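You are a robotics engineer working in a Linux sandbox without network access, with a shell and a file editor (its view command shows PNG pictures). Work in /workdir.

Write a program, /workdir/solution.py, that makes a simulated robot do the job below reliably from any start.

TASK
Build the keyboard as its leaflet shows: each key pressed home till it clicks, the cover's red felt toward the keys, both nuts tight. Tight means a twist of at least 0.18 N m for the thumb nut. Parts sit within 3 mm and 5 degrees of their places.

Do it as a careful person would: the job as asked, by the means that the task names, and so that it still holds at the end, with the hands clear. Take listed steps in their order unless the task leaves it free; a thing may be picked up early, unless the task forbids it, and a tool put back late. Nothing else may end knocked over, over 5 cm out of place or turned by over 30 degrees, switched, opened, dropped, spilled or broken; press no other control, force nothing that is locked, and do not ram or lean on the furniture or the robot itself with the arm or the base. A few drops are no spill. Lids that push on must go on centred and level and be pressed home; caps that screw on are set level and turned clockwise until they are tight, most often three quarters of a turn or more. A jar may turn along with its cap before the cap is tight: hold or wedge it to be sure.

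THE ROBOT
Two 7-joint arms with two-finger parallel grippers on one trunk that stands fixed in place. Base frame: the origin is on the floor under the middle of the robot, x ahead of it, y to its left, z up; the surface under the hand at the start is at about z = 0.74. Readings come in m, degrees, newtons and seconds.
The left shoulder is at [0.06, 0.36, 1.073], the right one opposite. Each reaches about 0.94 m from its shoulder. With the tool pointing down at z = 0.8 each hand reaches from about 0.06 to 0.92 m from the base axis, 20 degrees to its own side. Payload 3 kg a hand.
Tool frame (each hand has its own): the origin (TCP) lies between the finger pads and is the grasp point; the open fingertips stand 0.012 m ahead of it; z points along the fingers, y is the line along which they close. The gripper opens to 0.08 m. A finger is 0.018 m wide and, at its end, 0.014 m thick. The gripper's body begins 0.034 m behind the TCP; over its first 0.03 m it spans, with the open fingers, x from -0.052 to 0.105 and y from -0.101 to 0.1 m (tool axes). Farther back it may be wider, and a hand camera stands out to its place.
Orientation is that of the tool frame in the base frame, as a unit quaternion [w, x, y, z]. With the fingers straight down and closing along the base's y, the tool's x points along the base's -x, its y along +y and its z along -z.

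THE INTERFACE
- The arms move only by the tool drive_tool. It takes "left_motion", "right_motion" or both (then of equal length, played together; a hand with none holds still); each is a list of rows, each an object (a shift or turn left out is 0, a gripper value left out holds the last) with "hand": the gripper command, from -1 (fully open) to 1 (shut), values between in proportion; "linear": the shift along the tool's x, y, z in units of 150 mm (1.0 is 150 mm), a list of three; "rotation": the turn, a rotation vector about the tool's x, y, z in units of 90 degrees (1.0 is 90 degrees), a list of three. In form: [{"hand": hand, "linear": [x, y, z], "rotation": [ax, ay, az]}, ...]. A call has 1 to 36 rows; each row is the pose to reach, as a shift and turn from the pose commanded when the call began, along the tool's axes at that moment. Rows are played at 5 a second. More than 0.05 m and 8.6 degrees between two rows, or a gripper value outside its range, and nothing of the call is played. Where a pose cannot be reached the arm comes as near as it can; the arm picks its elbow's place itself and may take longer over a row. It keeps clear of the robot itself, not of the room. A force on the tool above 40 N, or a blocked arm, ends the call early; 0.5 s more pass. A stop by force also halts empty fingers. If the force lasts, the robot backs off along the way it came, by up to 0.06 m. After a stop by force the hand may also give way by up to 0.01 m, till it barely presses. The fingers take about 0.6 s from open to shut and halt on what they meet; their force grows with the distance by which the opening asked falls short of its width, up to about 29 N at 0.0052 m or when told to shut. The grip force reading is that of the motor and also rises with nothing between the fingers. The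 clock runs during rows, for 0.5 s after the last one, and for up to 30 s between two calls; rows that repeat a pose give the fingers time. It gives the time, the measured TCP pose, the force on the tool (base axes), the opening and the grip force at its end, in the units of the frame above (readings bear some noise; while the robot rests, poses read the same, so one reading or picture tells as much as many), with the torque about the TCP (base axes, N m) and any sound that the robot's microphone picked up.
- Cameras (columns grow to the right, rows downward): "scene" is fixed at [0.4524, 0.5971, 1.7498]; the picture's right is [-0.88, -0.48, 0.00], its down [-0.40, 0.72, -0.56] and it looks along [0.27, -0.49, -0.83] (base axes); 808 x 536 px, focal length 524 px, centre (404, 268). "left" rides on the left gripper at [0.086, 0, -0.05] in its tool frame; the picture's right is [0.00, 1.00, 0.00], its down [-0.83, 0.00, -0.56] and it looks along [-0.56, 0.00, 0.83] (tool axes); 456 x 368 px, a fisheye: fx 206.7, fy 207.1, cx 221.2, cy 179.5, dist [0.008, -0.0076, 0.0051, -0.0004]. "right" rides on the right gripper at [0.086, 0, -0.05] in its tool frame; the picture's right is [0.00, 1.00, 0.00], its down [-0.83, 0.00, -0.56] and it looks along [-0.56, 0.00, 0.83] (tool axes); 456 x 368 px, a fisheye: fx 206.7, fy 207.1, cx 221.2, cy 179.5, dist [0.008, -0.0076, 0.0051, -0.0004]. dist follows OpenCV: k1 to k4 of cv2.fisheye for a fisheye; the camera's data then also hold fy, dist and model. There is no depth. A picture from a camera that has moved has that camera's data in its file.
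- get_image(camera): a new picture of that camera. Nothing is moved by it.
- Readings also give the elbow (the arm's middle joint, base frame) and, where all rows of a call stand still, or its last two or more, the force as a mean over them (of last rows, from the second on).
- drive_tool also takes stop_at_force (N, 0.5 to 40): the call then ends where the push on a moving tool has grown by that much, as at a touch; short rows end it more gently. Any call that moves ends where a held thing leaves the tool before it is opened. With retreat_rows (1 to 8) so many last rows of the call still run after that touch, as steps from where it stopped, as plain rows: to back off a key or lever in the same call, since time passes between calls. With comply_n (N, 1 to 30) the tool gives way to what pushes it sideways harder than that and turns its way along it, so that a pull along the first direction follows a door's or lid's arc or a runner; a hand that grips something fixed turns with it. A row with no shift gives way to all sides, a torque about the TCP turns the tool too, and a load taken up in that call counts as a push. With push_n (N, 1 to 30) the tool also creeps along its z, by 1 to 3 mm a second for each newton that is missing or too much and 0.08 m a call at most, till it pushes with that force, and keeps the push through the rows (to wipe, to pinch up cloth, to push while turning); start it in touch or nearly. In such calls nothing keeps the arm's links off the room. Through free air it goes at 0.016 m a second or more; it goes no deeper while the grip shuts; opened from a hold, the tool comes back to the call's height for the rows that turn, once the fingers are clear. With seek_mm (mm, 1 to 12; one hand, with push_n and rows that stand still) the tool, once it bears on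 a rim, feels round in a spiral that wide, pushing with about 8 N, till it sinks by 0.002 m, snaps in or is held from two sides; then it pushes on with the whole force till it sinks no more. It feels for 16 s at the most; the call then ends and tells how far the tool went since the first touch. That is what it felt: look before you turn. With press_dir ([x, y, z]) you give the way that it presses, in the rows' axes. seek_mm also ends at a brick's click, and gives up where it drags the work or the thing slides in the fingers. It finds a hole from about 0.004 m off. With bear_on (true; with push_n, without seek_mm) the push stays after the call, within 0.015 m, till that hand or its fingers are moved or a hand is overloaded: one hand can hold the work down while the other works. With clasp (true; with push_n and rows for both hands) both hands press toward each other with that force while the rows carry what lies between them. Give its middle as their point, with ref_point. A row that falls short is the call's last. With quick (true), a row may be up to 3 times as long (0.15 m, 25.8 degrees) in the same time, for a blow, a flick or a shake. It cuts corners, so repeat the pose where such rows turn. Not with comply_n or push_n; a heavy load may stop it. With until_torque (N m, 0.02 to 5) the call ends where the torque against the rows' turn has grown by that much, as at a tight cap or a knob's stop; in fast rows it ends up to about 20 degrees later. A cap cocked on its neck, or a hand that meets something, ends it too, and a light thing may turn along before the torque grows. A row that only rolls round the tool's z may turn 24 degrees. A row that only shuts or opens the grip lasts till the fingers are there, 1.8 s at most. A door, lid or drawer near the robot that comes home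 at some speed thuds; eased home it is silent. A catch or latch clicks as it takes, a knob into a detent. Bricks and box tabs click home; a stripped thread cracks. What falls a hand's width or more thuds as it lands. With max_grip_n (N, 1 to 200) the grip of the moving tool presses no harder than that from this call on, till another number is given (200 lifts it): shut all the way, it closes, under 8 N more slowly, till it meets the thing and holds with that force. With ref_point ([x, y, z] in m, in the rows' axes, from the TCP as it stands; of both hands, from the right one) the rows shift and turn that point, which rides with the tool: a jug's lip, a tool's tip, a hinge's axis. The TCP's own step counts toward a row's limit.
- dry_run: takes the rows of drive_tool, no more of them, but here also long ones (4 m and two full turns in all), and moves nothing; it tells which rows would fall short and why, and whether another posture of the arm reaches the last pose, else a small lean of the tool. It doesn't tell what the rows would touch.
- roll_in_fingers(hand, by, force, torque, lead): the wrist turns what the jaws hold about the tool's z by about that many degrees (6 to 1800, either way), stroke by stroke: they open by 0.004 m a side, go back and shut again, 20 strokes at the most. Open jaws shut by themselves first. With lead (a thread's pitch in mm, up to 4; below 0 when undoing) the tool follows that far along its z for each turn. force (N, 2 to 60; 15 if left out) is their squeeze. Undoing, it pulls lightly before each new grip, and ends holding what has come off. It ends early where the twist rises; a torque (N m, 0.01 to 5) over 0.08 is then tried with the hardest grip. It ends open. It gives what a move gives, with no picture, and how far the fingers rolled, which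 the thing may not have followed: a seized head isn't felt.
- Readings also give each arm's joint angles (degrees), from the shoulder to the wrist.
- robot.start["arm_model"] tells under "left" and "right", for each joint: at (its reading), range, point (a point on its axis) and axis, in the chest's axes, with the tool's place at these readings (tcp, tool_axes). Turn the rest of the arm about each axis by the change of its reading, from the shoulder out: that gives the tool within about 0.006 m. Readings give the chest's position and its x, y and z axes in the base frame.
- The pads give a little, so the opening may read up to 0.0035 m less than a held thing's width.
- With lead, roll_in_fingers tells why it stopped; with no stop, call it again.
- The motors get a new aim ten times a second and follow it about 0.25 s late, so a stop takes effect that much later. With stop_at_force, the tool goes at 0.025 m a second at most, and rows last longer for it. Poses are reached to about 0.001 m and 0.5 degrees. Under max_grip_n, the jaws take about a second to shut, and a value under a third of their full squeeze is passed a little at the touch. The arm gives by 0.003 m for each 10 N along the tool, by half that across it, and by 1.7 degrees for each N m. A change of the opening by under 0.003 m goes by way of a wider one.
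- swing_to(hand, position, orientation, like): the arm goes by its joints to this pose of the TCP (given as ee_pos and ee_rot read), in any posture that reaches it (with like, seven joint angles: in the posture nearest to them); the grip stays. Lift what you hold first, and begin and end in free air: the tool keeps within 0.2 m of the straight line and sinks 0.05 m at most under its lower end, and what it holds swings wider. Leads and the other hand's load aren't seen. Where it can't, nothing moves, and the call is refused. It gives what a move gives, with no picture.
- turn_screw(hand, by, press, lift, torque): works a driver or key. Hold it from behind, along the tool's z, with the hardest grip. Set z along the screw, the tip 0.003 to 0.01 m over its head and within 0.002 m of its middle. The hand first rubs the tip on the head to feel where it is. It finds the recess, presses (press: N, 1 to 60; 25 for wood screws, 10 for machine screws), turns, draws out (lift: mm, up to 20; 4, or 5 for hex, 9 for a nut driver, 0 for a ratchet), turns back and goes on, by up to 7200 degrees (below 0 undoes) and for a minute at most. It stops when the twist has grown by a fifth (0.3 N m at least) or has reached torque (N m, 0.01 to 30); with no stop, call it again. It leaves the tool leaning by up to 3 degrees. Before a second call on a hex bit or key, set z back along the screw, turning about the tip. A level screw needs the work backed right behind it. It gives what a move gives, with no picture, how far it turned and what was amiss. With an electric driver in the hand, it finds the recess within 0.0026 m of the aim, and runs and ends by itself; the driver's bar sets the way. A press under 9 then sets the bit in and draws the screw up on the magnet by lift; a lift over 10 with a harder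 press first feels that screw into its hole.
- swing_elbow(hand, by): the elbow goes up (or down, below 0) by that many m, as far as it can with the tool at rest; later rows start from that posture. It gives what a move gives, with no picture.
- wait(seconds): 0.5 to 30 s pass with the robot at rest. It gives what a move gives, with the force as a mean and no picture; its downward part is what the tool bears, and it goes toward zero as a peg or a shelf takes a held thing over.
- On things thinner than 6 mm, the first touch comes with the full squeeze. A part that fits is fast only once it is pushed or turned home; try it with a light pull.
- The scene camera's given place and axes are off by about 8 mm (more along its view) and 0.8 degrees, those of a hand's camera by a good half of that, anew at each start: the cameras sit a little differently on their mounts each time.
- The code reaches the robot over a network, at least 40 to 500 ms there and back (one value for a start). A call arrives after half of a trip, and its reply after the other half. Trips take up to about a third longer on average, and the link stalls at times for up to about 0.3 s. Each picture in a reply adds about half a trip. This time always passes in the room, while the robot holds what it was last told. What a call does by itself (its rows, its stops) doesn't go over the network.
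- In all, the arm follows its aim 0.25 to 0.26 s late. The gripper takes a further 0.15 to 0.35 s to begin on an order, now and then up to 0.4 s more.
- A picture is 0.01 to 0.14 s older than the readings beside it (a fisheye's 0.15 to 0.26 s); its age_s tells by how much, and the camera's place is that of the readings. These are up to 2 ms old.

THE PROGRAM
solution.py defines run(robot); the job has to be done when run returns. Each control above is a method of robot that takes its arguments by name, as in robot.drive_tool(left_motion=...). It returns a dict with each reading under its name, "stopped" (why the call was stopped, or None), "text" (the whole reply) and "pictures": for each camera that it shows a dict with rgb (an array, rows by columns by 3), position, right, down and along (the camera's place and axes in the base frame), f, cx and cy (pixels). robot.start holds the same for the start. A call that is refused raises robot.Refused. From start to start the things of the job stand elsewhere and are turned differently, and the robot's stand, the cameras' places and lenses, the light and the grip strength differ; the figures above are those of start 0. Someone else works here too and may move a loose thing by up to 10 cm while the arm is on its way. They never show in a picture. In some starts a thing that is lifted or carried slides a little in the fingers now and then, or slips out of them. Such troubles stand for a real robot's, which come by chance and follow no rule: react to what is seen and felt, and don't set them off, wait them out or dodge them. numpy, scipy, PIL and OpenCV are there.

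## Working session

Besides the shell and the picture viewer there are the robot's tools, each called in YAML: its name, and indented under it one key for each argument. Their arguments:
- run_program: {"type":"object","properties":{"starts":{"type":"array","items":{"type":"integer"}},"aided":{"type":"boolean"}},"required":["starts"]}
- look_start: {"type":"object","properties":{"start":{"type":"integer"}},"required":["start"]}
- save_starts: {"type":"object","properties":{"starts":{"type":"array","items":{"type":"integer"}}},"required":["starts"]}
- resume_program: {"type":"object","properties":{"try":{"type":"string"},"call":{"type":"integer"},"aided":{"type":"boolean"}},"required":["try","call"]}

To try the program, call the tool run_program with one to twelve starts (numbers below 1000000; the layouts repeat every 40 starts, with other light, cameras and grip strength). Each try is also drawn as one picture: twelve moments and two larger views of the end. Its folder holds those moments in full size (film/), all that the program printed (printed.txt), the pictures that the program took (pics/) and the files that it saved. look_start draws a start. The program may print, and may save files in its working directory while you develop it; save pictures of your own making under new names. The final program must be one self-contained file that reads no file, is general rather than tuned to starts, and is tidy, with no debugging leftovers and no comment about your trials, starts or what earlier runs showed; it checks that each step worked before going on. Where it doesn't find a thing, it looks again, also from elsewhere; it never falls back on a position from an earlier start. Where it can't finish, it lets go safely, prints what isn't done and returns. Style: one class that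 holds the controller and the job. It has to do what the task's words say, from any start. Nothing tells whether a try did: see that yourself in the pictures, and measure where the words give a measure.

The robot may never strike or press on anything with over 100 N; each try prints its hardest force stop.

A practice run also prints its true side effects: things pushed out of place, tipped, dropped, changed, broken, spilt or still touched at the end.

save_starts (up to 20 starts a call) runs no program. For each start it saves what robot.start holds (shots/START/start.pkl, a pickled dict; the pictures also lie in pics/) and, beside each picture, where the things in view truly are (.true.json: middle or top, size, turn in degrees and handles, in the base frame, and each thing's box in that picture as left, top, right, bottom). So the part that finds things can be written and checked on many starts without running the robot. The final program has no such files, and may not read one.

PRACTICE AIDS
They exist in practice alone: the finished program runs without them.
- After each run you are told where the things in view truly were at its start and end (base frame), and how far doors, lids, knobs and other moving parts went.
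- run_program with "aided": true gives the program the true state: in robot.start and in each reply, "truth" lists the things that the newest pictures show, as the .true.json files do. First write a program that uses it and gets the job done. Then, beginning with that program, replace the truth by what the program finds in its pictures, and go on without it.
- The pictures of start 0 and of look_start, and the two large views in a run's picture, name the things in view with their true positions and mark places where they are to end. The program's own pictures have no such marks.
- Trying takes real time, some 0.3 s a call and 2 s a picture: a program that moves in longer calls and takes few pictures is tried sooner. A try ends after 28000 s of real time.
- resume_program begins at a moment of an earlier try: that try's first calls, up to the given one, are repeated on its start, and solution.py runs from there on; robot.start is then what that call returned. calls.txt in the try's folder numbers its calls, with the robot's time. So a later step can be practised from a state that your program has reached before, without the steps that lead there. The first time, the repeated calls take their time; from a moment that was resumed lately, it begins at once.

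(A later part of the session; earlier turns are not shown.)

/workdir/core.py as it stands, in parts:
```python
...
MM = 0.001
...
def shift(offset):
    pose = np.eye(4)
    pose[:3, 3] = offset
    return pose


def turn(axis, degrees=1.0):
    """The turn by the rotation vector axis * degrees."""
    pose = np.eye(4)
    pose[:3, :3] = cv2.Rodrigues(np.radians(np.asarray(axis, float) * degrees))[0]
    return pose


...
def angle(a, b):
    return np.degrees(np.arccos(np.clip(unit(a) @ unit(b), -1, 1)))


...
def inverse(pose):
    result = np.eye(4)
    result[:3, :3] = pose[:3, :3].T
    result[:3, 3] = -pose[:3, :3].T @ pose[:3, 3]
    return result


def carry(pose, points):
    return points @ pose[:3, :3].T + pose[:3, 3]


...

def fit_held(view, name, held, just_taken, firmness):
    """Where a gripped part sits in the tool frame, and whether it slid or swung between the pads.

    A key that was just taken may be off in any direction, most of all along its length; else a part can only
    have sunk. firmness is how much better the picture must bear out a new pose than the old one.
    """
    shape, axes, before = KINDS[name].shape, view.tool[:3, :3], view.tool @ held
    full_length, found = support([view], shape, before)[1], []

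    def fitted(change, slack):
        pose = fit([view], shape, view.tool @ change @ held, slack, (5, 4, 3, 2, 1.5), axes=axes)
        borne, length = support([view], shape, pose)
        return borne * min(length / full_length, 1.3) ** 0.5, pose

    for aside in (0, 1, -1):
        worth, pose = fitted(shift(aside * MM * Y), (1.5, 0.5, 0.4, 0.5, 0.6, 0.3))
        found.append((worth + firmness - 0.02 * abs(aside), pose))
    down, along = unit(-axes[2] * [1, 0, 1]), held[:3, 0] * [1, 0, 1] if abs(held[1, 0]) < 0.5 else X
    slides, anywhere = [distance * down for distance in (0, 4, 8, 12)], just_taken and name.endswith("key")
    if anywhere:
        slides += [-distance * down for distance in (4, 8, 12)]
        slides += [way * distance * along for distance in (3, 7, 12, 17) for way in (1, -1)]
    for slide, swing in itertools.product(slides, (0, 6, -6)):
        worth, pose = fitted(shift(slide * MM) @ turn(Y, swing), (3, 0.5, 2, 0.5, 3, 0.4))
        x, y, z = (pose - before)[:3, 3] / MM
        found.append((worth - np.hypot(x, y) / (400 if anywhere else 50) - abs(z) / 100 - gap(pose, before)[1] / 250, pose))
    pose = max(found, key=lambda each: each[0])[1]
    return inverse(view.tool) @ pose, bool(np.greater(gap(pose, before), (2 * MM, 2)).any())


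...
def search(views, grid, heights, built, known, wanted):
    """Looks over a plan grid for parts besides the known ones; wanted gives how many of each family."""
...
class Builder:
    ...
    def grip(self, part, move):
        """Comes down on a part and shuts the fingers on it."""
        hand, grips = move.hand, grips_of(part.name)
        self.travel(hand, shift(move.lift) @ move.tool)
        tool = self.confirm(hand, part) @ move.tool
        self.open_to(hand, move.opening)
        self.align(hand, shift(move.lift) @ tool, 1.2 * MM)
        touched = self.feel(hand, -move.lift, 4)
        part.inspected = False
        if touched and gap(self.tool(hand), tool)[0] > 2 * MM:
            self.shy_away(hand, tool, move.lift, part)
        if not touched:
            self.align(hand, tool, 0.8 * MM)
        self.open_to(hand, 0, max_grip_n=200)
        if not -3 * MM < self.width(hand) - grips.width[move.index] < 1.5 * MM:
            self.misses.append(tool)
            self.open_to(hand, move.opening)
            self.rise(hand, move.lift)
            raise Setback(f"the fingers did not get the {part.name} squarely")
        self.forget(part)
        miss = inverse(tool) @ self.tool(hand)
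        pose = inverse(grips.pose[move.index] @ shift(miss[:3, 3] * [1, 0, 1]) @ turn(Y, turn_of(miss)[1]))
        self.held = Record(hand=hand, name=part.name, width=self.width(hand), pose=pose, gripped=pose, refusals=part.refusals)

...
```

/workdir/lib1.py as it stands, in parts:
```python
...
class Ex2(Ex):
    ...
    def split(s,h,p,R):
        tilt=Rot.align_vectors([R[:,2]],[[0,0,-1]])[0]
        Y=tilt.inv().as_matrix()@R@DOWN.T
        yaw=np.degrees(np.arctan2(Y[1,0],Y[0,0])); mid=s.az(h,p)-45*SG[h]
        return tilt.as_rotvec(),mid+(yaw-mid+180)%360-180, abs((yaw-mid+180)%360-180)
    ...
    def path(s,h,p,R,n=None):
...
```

View /workdir/v/a.png

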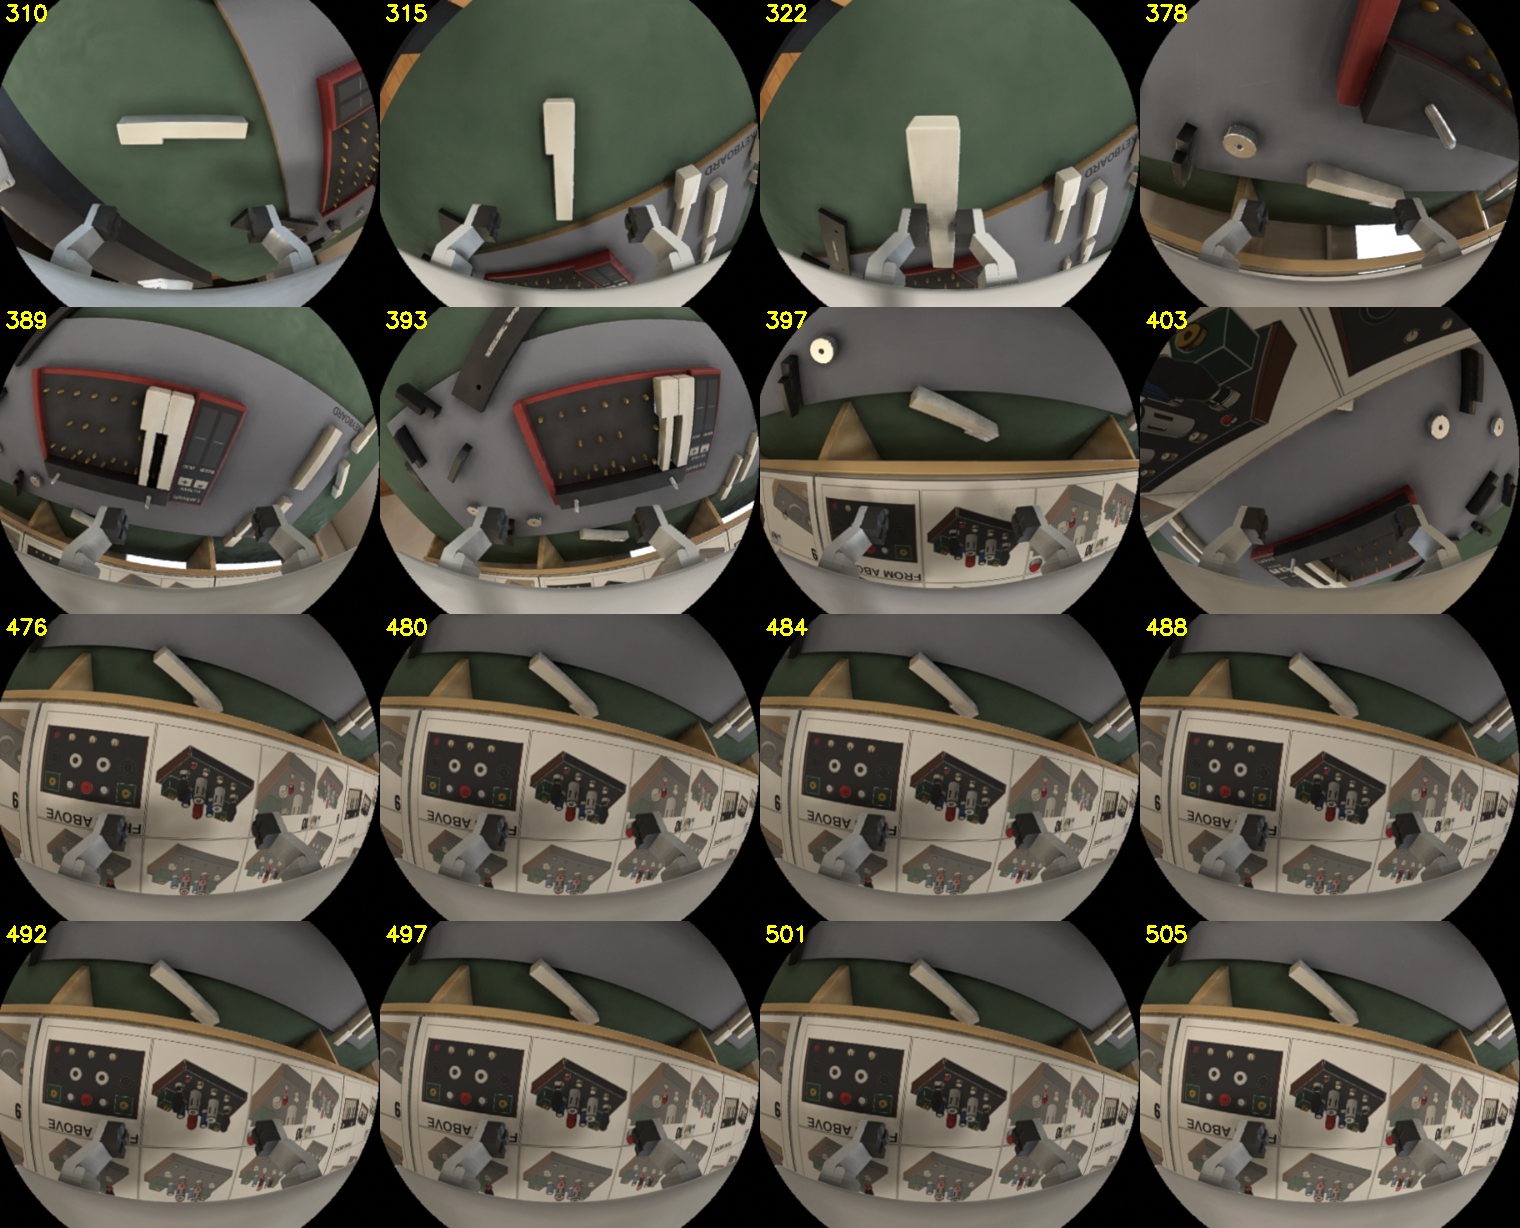

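```bash
cd /workdir; cat > tw.py <<'EOF'
from core import *
import glob,re
for f in sorted(glob.glob('runs/01[5-9]_*/log.txt')+glob.glob('runs/02[0-4]_*/log.txt')):
    L=open(f).read().split('\n')
    for i,l in enumerate(L):
        m=re.search(r'#(\d+) +pick <(.*?) \[(.*?)\].*<move (\w+) \[(.*?)\] yaw (\S+) lean (\d+) op \d+ tw (-?[1-9]\d*)',l)
        if not m: continue
        v=np.array(m[3].split(),float); P=shift(v[:3]*MM)@turn(v[3:]); t=carry(inverse(P),np.array(m[5].split(),float)*MM)/MM; res='?'; w=''
        for x in L[i+1:i+30]:
            if 'max_grip_n' in x: w=re.search(r'F (\[.*?\]).* w (\S+)',x).groups()
            if 'SETBACK' in x: res='FAIL '+x.split(':')[-1][:30]; break
            if 'fit_held' in x: res='ok '+x.split('fit_held')[1][:48]; break
        print(f[6:8]+'_'+f[14:16],m[1],m[2][:5],'tilt %.0f'%angle(P[:3,2],Z),'tw',m[8],'lean',m[7],'x %.0f'%t[0],w and w[1],re.sub(' +',' ',res))
EOF
python3 tw.py | sort -k3,3 -k7,7n; cat runs/025_start66/pics/378_right.json; echo; for r in 52 62; do ls runs/025_start$r/pics | grep png | sort -n | tr '\n' ' ' | sed 's/.png//g; s/_left/l/g; s/_right/r/g' | cut -c100-620; echo; done
```

```text
17_8/ 181 black tilt 0 tw -60 lean 24 x 13 0.5 FAIL the fingers did not get the b
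21_13 141 black tilt 0 tw -60 lean 16 x -21 11.6 ok SLID 0.66 [ 2.8 -0. -2.7 0. 8.6 -0. ] | d [
21_28 1735 black tilt 0 tw -60 lean 8 x -4 11.9 ok 0.45 [-0.5 1. -0.1 -0. -0.1 -0. ] | d [ 3.8
17_11 1487 black tilt 0 tw -45 lean 16 x -3 11.6 ok 0.76 [-0. -0.8 0. 0.1 0. -0.7] | d [ 0.3
21_19 550 black tilt 0 tw -45 lean 16 x -22 11.9 ok SLID 0.62 [16.7 0. 0.3 -0. 2.4 -0. ] | d [
24_67 684 black tilt 90 tw -45 lean 16 x -5 28.7 ok SLID 0.55 [-14.9 -0.5 0.5 -0. 0.2 0.6]
21_12 645 black tilt 0 tw -25 lean 16 x -5 12.1 ok 0.40 [0.2 0.9 0.1 0. 0. 0. ] | d [ 2. 1.3 
21_13 1274 black tilt 17 tw -25 lean 46 x -3 11.8 FAIL the fingers did not get the b
21_12 1056 black tilt 11 tw 25 lean 5 x 12 11.8 ok 0.58 [-0.4 -1. 0.1 -0. -0. 0. ] | d [ 1.1
15_5/ 514 black tilt 90 tw 45 lean 31 x -2 11.9 FAIL the fingers did not get the b
17_11 878 black tilt 0 tw 45 lean 16 x -3 11.6 ok SLID 0.72 [ 2.4 0.2 -0.3 0. 5.4 0.3] | d [
22_37 606 black tilt 0 tw 45 lean 24 x -1 11.9 FAIL the fingers did not get the b
24_79 899 black tilt 90 tw 45 lean 16 x -3 28.8 ok SLID 0.45 [-2.7 -1. -1.3 0. 0.1 -0.2]
17_18 197 black tilt 0 tw 60 lean 24 x -22 0.2 FAIL the fingers did not get the b
17_28 1150 black tilt 0 tw 60 lean 8 x -4 11.6 ok SLID 0.35 [-2.9 -0.5 -0.1 -0.2 0.3 -0.6] | d [
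19_18 123 black tilt 0 tw 60 lean 16 x -21 11.8 ok SLID 0.49 [ 2.4 -0. -3. 0. 8.4 0. ] | d [
19_10 911 both- tilt 8 tw -45 lean 23 x -6 9.7 ok 0.89 [ 0.3 0.4 0.2 -0.1 0. -0.2] | d [ 0.7
21_15 231 both- tilt 0 tw -45 lean 24 x -33 22.0 ok 0.60 [-0.5 0.1 -0.3 -0. -0.1 -0. ] | d [ 5.6
21_10 470 both- tilt 8 tw -25 lean 16 x -6 10.0 ok 0.90 [-1. -0.6 -0.4 0. -0.1 0.1] | d [ 1.1
19_9/ 308 both- tilt 0 tw 45 lean 0 x 32 8.4 ok SLID 0.79 [-8.2 -0.2 0.4 0. -0.4 -0.1] | d [
21_13 382 both- tilt 0 tw 45 lean 8 x -4 9.6 ok SLID 0.74 [3.4 0.9 0.6 0. 0.1 0. ] | d [0.4 1.
22_25 248 both- tilt 0 tw 45 lean 24 x 15 9.4 ok 0.53 [ 0.4 0.4 -0.2 0.1 0.1 -0.2] | d [ 1.2
22_30 465 both- tilt 0 tw 45 lean 0 x -32 22.0 ok SLID 0.70 [-6.1 -0. -0.1 -0. 0.2 0.2] | d [
24_79 380 both- tilt 0 tw 45 lean 24 x 15 9.4 ok SLID 0.54 [-12.7 0.1 1.9 -0. 5.1 0.1]
17_9/ 373 both- tilt 0 tw 60 lean 8 x 32 9.6 ok SLID 0.56 [-6.7 -0. -2.5 -0. -4.8 -0. ] | d [
19_9/ 259 both- tilt 0 tw 60 lean 8 x 32  FAIL the hand touched something on
21_13 333 both- tilt 0 tw 60 lean 8 x -32 46.5 FAIL the fingers did not get the b
22_10 483 both- tilt 0 tw 60 lean 16 x 32 9.5 ok SLID 0.55 [-17.6 -0. 0.5 0. -0.4 -0. ]
22_30 386 both- tilt 0 tw 60 lean 16 x -50 46.8 FAIL the fingers did not get the b
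22_30 434 both- tilt 0 tw 60 lean 0 x -32 46.2 FAIL the fingers did not get the b
22_39 251 both- tilt 0 tw 60 lean 16 x 33 9.2 ok SLID 0.89 [-1.6 0.1 6.8 0. 3. 0. ] | d [
21_17 177 left- tilt 0 tw -60 lean 8 x 32 15.3 ok 0.21 [ 0. -1. 0. 0. 0. 0.] | d [-22.9 -10.
22_23 380 left- tilt 0 tw -60 lean 8 x 48 0.0 FAIL the fingers did not get the l
22_7/ 551 left- tilt 0 tw -60 lean 16 x 49 0.1 FAIL the fingers did not get the l
22_7/ 676 left- tilt 1 tw -60 lean 8 x 33 15.0 ok SLID 0.61 [-18.9 0. 1.6 -0. 0.3 -0. ]
17_18 701 left- tilt 9 tw -45 lean 17 x -3 15.8 ok SLID 0.76 [ 2. -0.5 -0.4 0.6 0.4 -1.1] | d [
17_2/ 280 left- tilt 0 tw -45 lean 8 x 32 15.8 ok SLID 0.63 [-5.6 0.1 -0.9 -0. -0.8 0.2] | d [
19_18 570 left- tilt 8 tw -45 lean 17 x -3 16.0 ok SLID 0.82 [ 1.5 -0.4 -0.9 0.1 2.5 -0.3] | d [
19_2/ 307 left- tilt 0 tw -45 lean 8 x 32 15.7 ok SLID 0.70 [-7. 0. 0.4 -0. 1.4 -0. ] | d [
21_12 248 left- tilt 0 tw -45 lean 24 x -33 22.0 ok SLID 0.70 [-2.9 0. 0.6 -0. 1.6 -0. ] | d [
22_30 129 left- tilt 0 tw -45 lean 24 x 33 15.9 ok 0.57 [-0.5 0. 0.3 -0. -0.1 0. ] | d [-0.6
21_15 535 left- tilt 8 tw 25 lean 24 x 16 15.6 ok 0.45 [ 0. -0. -0. 0. 0. -0.] | d [ 1.7 -1.5 
17_11 141 left- tilt 7 tw 45 lean 31 x -4 16.0 ok SLID 0.67 [-4.2 -0. -2.7 0. 6.4 0.1] | d [
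22_23 413 left- tilt 0 tw 45 lean 16 x 15 15.9 ok SLID 0.68 [ 4.5 -0.1 0.7 0. 0.4 -0.1] | d [
22_21 240 left- tilt 0 tw 60 lean 16 x 33 15.4 ok SLID 0.57 [ 1.3 0. 8.8 -0. -5.1 -0. ] | d [
15_5/ 68 right tilt 0 tw -60 lean 24 x -32 0.1 FAIL the fingers did not get the r
15_5/ 94 right tilt 0 tw -45 lean 24 x -33 21.9 ok SLID 0.71 [-6.1 -0.1 1.1 -0. -0.5 0.2] | d [
17_6/ 211 right tilt 0 tw -45 lean 16 x -50 22.2 ok SLID 0.38 [12.8 -0. 0.7 0. 1.1 -0. ] | d [
22_23 467 right tilt 0 tw 60 lean 16 x -5 15.8 ok 0.71 [ 0.1 0.3 0.9 -0.1 1.3 -0.2] | d [-0.2
{"position": [0.6758, -0.0894, 0.8379], "right": [-0.2011, 0.9796, 0.0032], "down": [0.628, 0.1264, 0.7679], "along": [0.7518, 0.1564, -0.6405], "f": 206.7, "cx": 221.2, "cy": 179.5, "fy": 207.1, "dist": [0.008, -0.0076, 0.0051, -0.0004], "model": "fisheye", "age_s": 0.223}
 082r 087r 091r 096r 103r 107r 122r 126r 132r 136r 142l 158l 163l 167l 172l 178r 187r 191r 201r 205r 209r 216r 219r 236r 241l 246l 253l 258l 274r 283r 288r 293r 297r 304r 313r 317r 323r 327r 330r 343r 347r 351r 355r 359r 369r 373r 377r 387r 391r 398l 409l 414l 417l 429l 433l 440r 454r 458r 463r 476r 480r 485r 489r 494l 519l 524l 530r 541r 545r 551r 557r 565r 574r 578r 582r 588r 594r 610l 614l 618l 625l 628l 637l 641l 646l 650l 654l 658l 662l 667l 671l 675l 680l 687l 692l 704l 712r 716r 722l 726l 732r 741l 746l 751l 

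 085r 090r 095r 100r 105r 110r 116l 121l 127l 142l 146l 152r 156r 160r 172r 177r 183l 187l 191l 201l 206l 224l 229l 233l 241l 246l 262l 268l 272l 285l 289l 294l 300l 304l 317l 321l 325l 330l 343l 347l 351l 358l 364l 373l 377l 381l 390l 395l 409l 413l 417l 426l 431l 441l 445l 449l 456l 461l 476l 480l 484l 489l 493l 497l 501l 507l 510l 521l 525l 529l 533l 539r 544l 548l 556l 560l 567l 582l 586l 590l 595l 599l 603l 607l 614l 617l 629l 633l 638l 642l 646l 650l 655l 661l 664l 673l 677l 681l 689l 694l 707l 717l 723l 732l 
```

```bash
cd /workdir; cmp solution.py final_a.py && echo same; wc solution.py; ls runs | tail -15; ls runs/025_start52
```

```text
same
  2567  17484 138688 solution.py
023_start39
024_start67
024_start79
025_start52
025_start60
025_start62
025_start64
025_start66
025_start69
025_start71
025_start72
025_start73
025_start74
025_start76
025_start78
calls.txt
film
film.png
pics
printed.txt
solution.py
```

View /workdir/runs/025_start52/film.png

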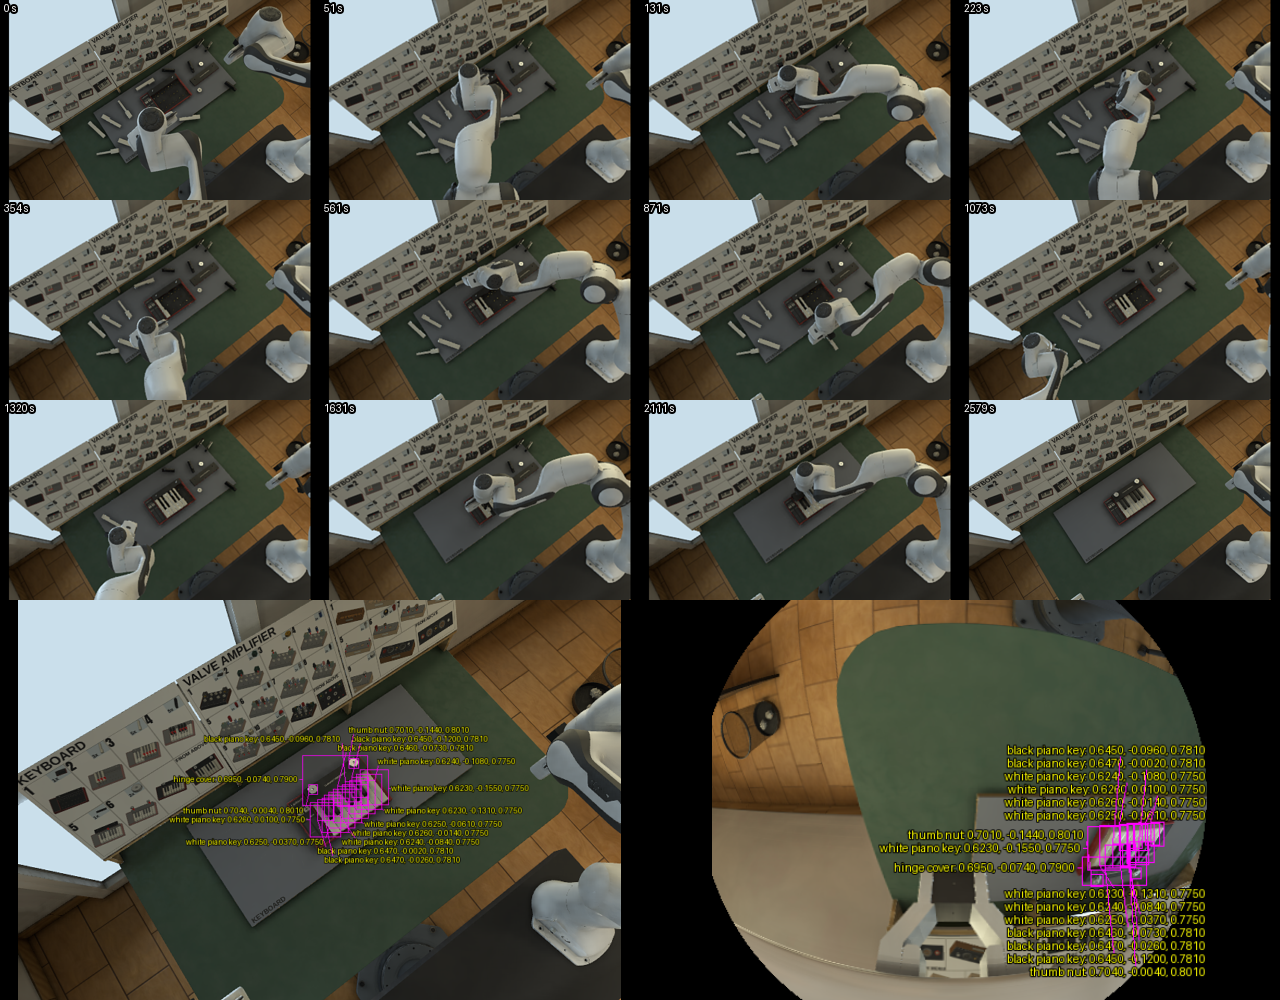

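```bash
cd /workdir; ls runs/025_start52/film; for n in 52 71 60 62 64 66 69 72 73 74 76 78; do echo "== $n"; tail -n 6 runs/025_start$n/printed.txt; done; grep -n "def pick_options" -A75 src/h_plan.py
```

```text
00_0s.png
01_51s.png
02_131s.png
03_223s.png
04_354s.png
05_561s.png
06_871s.png
07_1073s.png
08_1320s.png
09_1631s.png
10_2111s.png
11_2579s.png
== 52
Setback: the right-notch key is no longer where it was
Setback: a both-notch key is not where it was
Setback: the left arm fell short
Setback: the no-notch key does not click this way round
Setback: a black key is not where it was
Setback: the hand touched something on its way to the black key
== 71
Setback: the hand touched something on its way to the black key
== 60
Setback: no free way for the left hand
Setback: the nut has been moved
== 62
Setback: the fingers did not get the left-notch key squarely
Setback: the fingers did not get the left-notch key squarely
== 64
Setback: the no-notch key does not click this way round
Setback: the left-notch key has been moved
== 66
Setback: the left-notch key is no longer where it was
Setback: the left-notch key is no longer where it was
Setback: the left-notch key is no longer where it was
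Setback: the left-notch key is no longer where it was
Setback: the left-notch key is no longer where it was
Stopped: gave up on the left-notch key. Not done: left-notch key, black key, black key, black key, black key, black key, cover, nut, nut.
== 69
Setback: the no-notch key left the fingers
Setback: the left arm was stopped on its way
Setback: the no-notch key does not click this way round
Setback: the nut left the fingers
Setback: the nut has been moved
== 72
== 73
Setback: the no-notch key does not click this way round
== 74
Setback: the no-notch key does not click this way round
== 76
Setback: the black key does not go into its place
Setback: the nut left the fingers
== 78
Setback: the no-notch key does not click this way round
Setback: a black key is not where it was
82:def pick_options(scene, name, pose, twists=(0,)):
83-    """The ways to grip a part where it lies, cheapest first.
84-
85-    With a twist, the fingers come down askew and turn the part into line as they shut.
86-    """
87-    kind, grips, options = KINDS[name], grips_of(name), []
88-    for alike, twist in itertools.product(alike_poses(name, pose), twists):
89-        tools = alike @ grips.pose
90-        steep = tools[:, 2, 2] < (-0.95 if abs(twist) > 50 else -0.45)
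91-        index = np.flatnonzero((abs(tools[:, 2, 1]) < 0.62) & steep & (grips.deep | (not twist)))
92-        tools, pivots = tools[index], carry(alike, grips.place[index])
93-        slope = np.arcsin(tools[:, 2, 1])
94-        excess = np.clip(slope, -0.17, 0.17) - slope
95-        change = np.tile(np.eye(4), (len(index), 1, 1))
96-        change[:, :3, :3] = turn(Z, twist)[:3, :3] @ Rotation.from_rotvec(
97-            unit(np.cross(tools[:, :3, 1], Z)) * excess[:, None]).as_matrix()
98-        change[:, :3, 3] = pivots - np.einsum("nij,nj->ni", change[:, :3, :3], pivots)
99-        tools = change @ tools
100-        strains = {hand: arm_strain(hand, tools) for hand in SIDE}
101-        waiting = np.minimum(*strains.values()) < np.inf
102-        for spare, penalty in ((80 * MM, 3),) if twist else ((16 * MM, 0), (10 * MM, 0.3), (5.5 * MM, 1)):
103-            chosen = np.flatnonzero(waiting)
104-            openings = np.minimum(grips.width[index[chosen]] + spare, OPEN)
105-            free = room(scene.chart, tools[chosen], openings) > LEAST_ROOM
106-            if twist:
107-                free[free] = room_from(kind.shape, alike, tools[chosen[free]], OPEN) > 2 * MM
108-            waiting[chosen[free]] = False
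109-            for i, opening in zip(chosen[free], openings[free]):
110-                if twist and not sweeps_freely(scene.chart, kind, alike, pivots[i], twist):
111-                    continue
112-                cost = grips.cost[index[i]] + penalty + abs(twist) / 30 + 4 * abs(excess[i]) + 1 + tools[i, 2, 2]
113-                options += [Record(hand=hand, index=index[i], tool=tools[i], opening=opening, part=alike,
114-                                   twist=twist, square=not twist and abs(excess[i]) < 0.04, cost=cost + strain[i])
115-                            for hand, strain in strains.items()
116-                            if strain[i] < np.inf]
117-    return sorted(options, key=lambda option: option.cost)
118-
119-
120-def sweeps_freely(chart, kind, pose, pivot, twist):
121-    swings = np.array([shift(pivot) @ turn(Z, twist * share) @ shift(-pivot) @ pose for share in (0.25, 0.5, 0.75, 1)])
122-    points = place_points(swings, kind.shape.points)
123-    return (points[..., 2] - height_at(chart.heights, points)).min() > -4 * MM
124-
125-
126-def release_height(chart, tools, widths):
127-    """How far above its seat a part must be let go for the fingers to stay off its neighbours."""
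128-    return np.maximum(0.6 * MM - np.minimum(*(room(chart, tools, widths + s) for s in (0, RELEASE + MM))), 0)
129-
130-
131-def seat_options(scene, name, seat, grips, widths):
132-    """For each hand, the cost of seating a part with each grip, and the turn of a round part."""
133-    spins = range(0, 360, 15) if name == "nut" else [0]
134-    highest = {"nut": 0, "cover": 12, "black key": 15}.get(name, 6.5) * MM
135-    costs = {hand: [] for hand in SIDE}
136-    for spin in spins:
137-        tools = seat @ turn(Z, spin) @ grips
138-        lift = release_height(scene.chart, tools, widths)
139-        for hand in SIDE:
140-            strain = np.maximum(arm_strain(hand, tools), arm_strain(hand, shift(35 * MM * Z) @ tools))
141-            if name == "nut":
142-                strain = strain + np.minimum(sum(arm_strain(hand, seat @ turn(Z, spin + s) @ grips) for s in (30, -30)), 5)
143-            costs[hand].append(np.where(lift <= highest, strain + lift / (8 * MM), np.inf))
144-    return {hand: (np.min(cost, axis=0), np.array(spins)[np.argmin(cost, axis=0)]) for hand, cost in costs.items()}
145-
146-
147-def free_spots(scene, near, radius):
148-    """Level, empty places to set a part down, the handiest first."""
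149-    chart = scene.chart
150-    spots = carry(chart.case, plan_grid(np.array([-0.14, 0.02, 0]), 0.18, 0.45, 20 * MM).reshape(-1, 3))
151-    around = np.vstack([drum(0, 0, radius / MM * share, [0], sides=40) for share in np.linspace(0.1, 1, 8)])
152-    heights = height_at(chart.wide, spots[:, None] + around)
153-    spots[:, 2] = height_at(chart.heights, spots)
154-    level = (heights.max(axis=1) < spots[:, 2] + MM) & (heights.min(axis=1) > spots[:, 2] - MM) & (spots[:, 2] < BOARD_Z + MM)
155-    spots = spots[level]
156-    costs = (np.linalg.norm(spots - near, axis=1) / 0.3
157-             + np.min([abs(np.linalg.norm((spots - s)[:, :2], axis=1) - 0.57) for s in SHOULDERS.values()], axis=0) / 0.08)
```

```bash
cd /workdir; cat > endmos.py <<'E'
import glob,cv2,numpy as np
ns=[52,71,60,62,64,66,69,72,73,74,76,78]
t=[]
for n in ns:
    f=sorted(glob.glob(f'runs/025_start{n}/film/*.png'))[-1]
    im=cv2.imread(f); print(n,im.shape)
    h,w=im.shape[:2]
    c=im[int(h*.33):int(h*.72),int(w*.37):int(w*.69)]
    c=cv2.resize(c,(480,388),interpolation=cv2.INTER_CUBIC)
    c=np.clip(c*(110/c.mean()),0,255).astype('uint8')
    cv2.putText(c,str(n),(5,25),0,0.9,(0,255,255),2); t.append(c)
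cv2.imwrite('v/end.png',np.vstack([np.hstack(t[i:i+4]) for i in (0,4,8)]))
E
python3 endmos.py; ls runs/025_start52/pics | grep png | tail -20; grep -n "until_torque\|twist\|roll_in" runs/025_start52/calls.txt | tail -8 | cut -c1-400
```

```text
52 (400, 640, 3)
71 (400, 640, 3)
60 (400, 640, 3)
62 (400, 640, 3)
64 (400, 640, 3)
66 (400, 640, 3)
69 (400, 640, 3)
72 (400, 640, 3)
73 (400, 640, 3)
74 (400, 640, 3)
76 (400, 640, 3)
78 (400, 640, 3)
889_left.png
893_left.png
897_left.png
903_left.png
910_left.png
930_right.png
934_right.png
938_right.png
942_right.png
946_right.png
950_right.png
955_right.png
959_right.png
965_right.png
971_right.png
976_right.png
985_right.png
989_right.png
993_right.png
999_right.png
```

View /workdir/v/end.png

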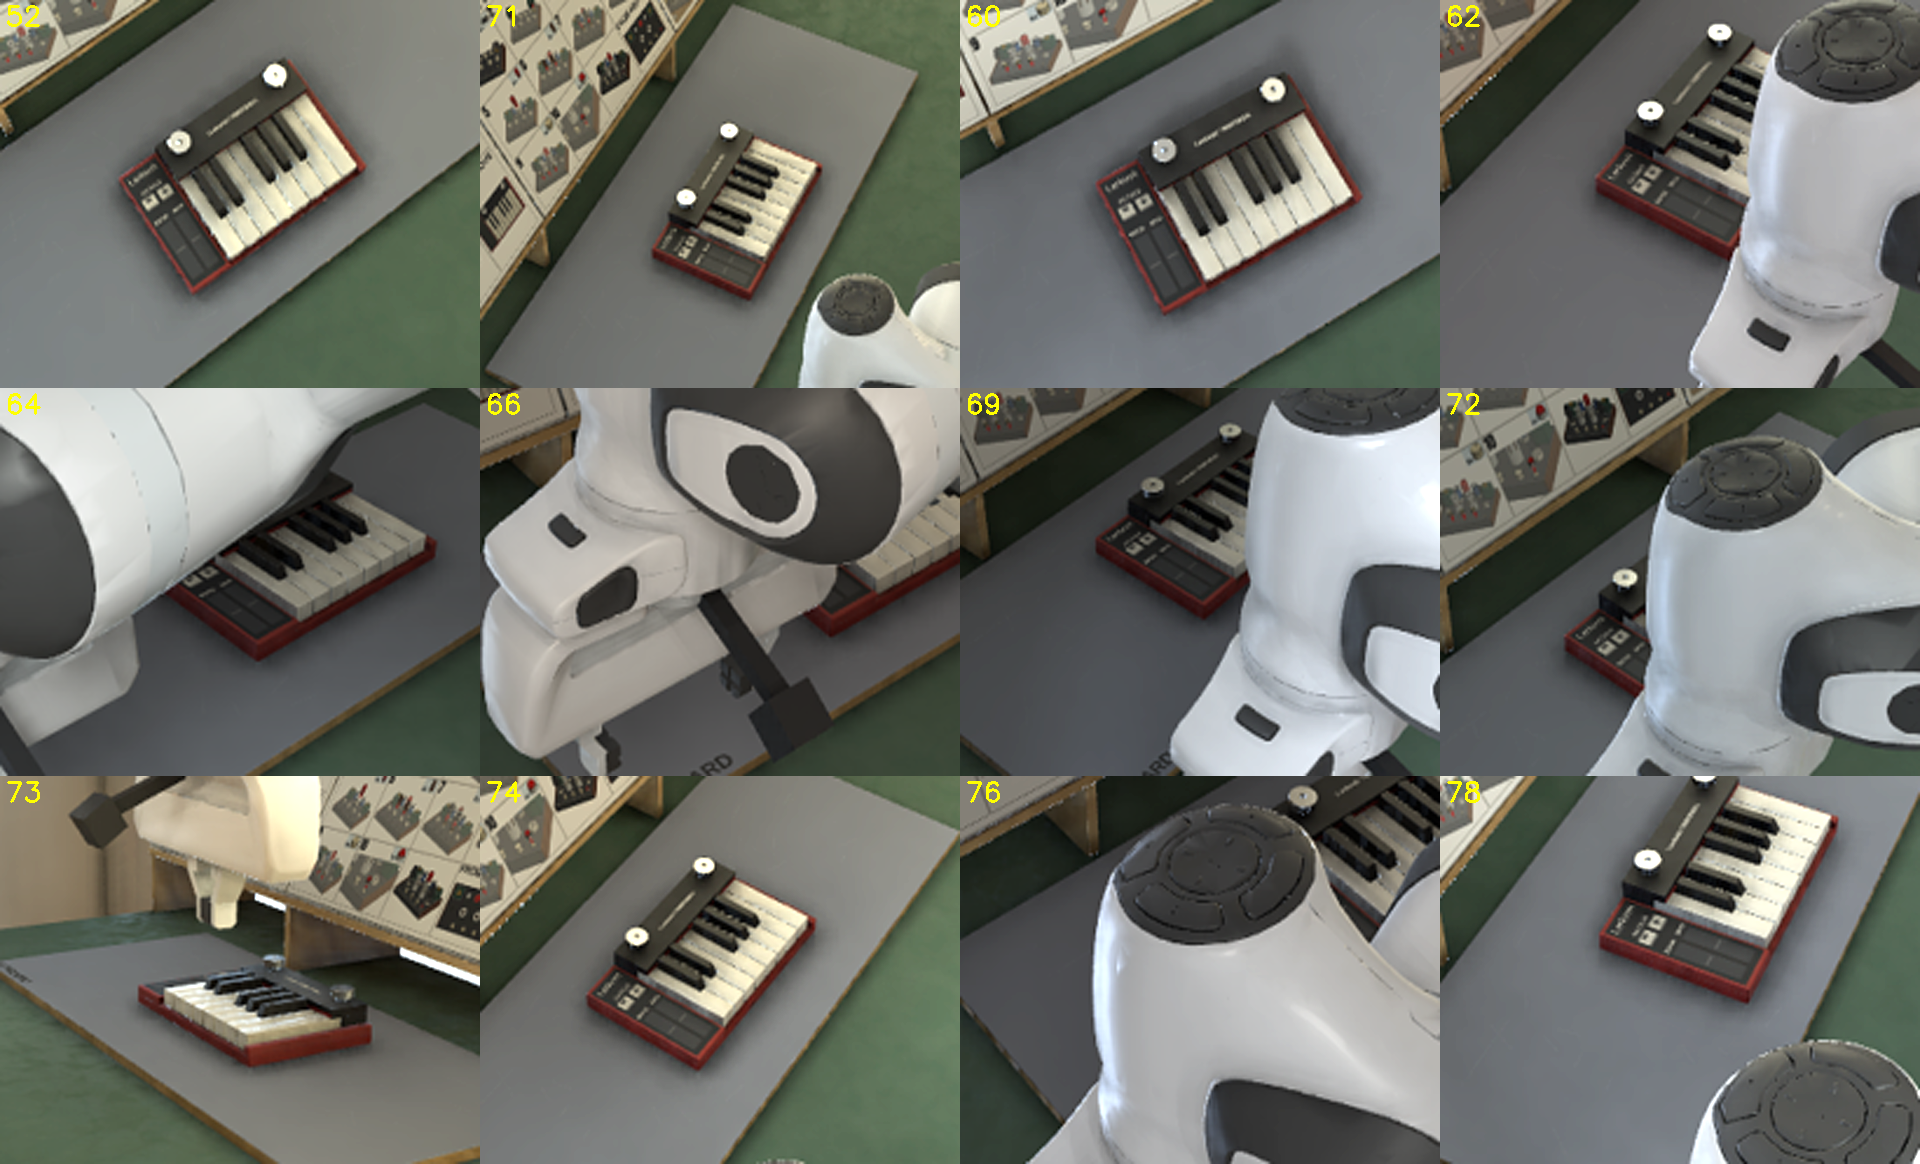

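```bash
cd /workdir; grep -n -i "felt" solution.py | head -20; tail -n 30 runs/025_start52/calls.txt | cut -c1-260; grep -n "def tighten\|def screw\|until_torque\|roll_in_fingers" solution.py
```

```text
1249:HOME, NUT_HOME = 1.4 * MM, 2.4 * MM    # how far from its seat's height a part may be felt and still be home
1659:        """Calls one of the robot's controls and heeds what it heard and felt; says whether it was stopped early."""
1431 2520.2 s drive_tool
1432 2522.5 s drive_tool
1433 2525.8 s drive_tool
1434 2527.9 s drive_tool
1435 2530.6 s drive_tool
1436 2531.7 s drive_tool
1437 2532.8 s drive_tool
1438 2535.3 s drive_tool
1439 2538.0 s drive_tool
1440 2539.5 s drive_tool
1441 2541.7 s drive_tool
1442 2542.8 s drive_tool
1443 2544.3 s drive_tool
1444 2548.2 s drive_tool
1445 2549.5 s drive_tool
1446 2550.6 s drive_tool
1447 2551.8 s drive_tool
1448 2554.8 s drive_tool
1449 2556.0 s drive_tool
1450 2557.3 s drive_tool
1451 2558.4 s drive_tool
1452 2559.7 s drive_tool
1453 2563.1 s drive_tool
1454 2564.3 s drive_tool
1455 2566.0 s drive_tool
1456 2567.5 s drive_tool
1457 2570.7 s drive_tool
1458 2573.4 s drive_tool
1459 2575.2 s drive_tool
1460 2578.8 s drive_tool
2374:    def screw_down(self, seat, travel):
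2396:                stopped = self.swing(hand, axis, max(low - spin, -100), 3, until_torque=growth)
2398:                stopped = self.swing(hand, axis, low - spin, 16, THREAD_PITCH, quick=True, until_torque=0.1)
```

```bash
cd /workdir; cat > endmos2.py <<'E'
import glob,cv2,numpy as np,os
ns=[52,71,60,62,64,66,69,72,73,74,76,78]
t=[]
for n in ns:
    fs=sorted([f for f in glob.glob(f'runs/025_start{n}/pics/*.png') if 'scene' not in f],key=lambda f:int(os.path.basename(f).split('_')[0]))
    im=cv2.imread(fs[-1]); print(n,fs[-1])
    c=np.clip(im*(90/im.mean()),0,255).astype('uint8')
    cv2.putText(c,str(n),(5,25),0,0.9,(0,255,255),2); t.append(c)
cv2.imwrite('v/end2.png',np.vstack([np.hstack(t[i:i+4]) for i in (0,4,8)]))
E
python3 endmos2.py
```

```text
52 runs/025_start52/pics/1443_right.png
71 runs/025_start71/pics/1035_right.png
60 runs/025_start60/pics/888_right.png
62 runs/025_start62/pics/1312_right.png
64 runs/025_start64/pics/1046_right.png
66 runs/025_start66/pics/952_right.png
69 runs/025_start69/pics/1476_right.png
72 runs/025_start72/pics/940_right.png
73 runs/025_start73/pics/931_right.png
74 runs/025_start74/pics/1105_right.png
76 runs/025_start76/pics/1003_right.png
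78 runs/025_start78/pics/1083_right.png
```

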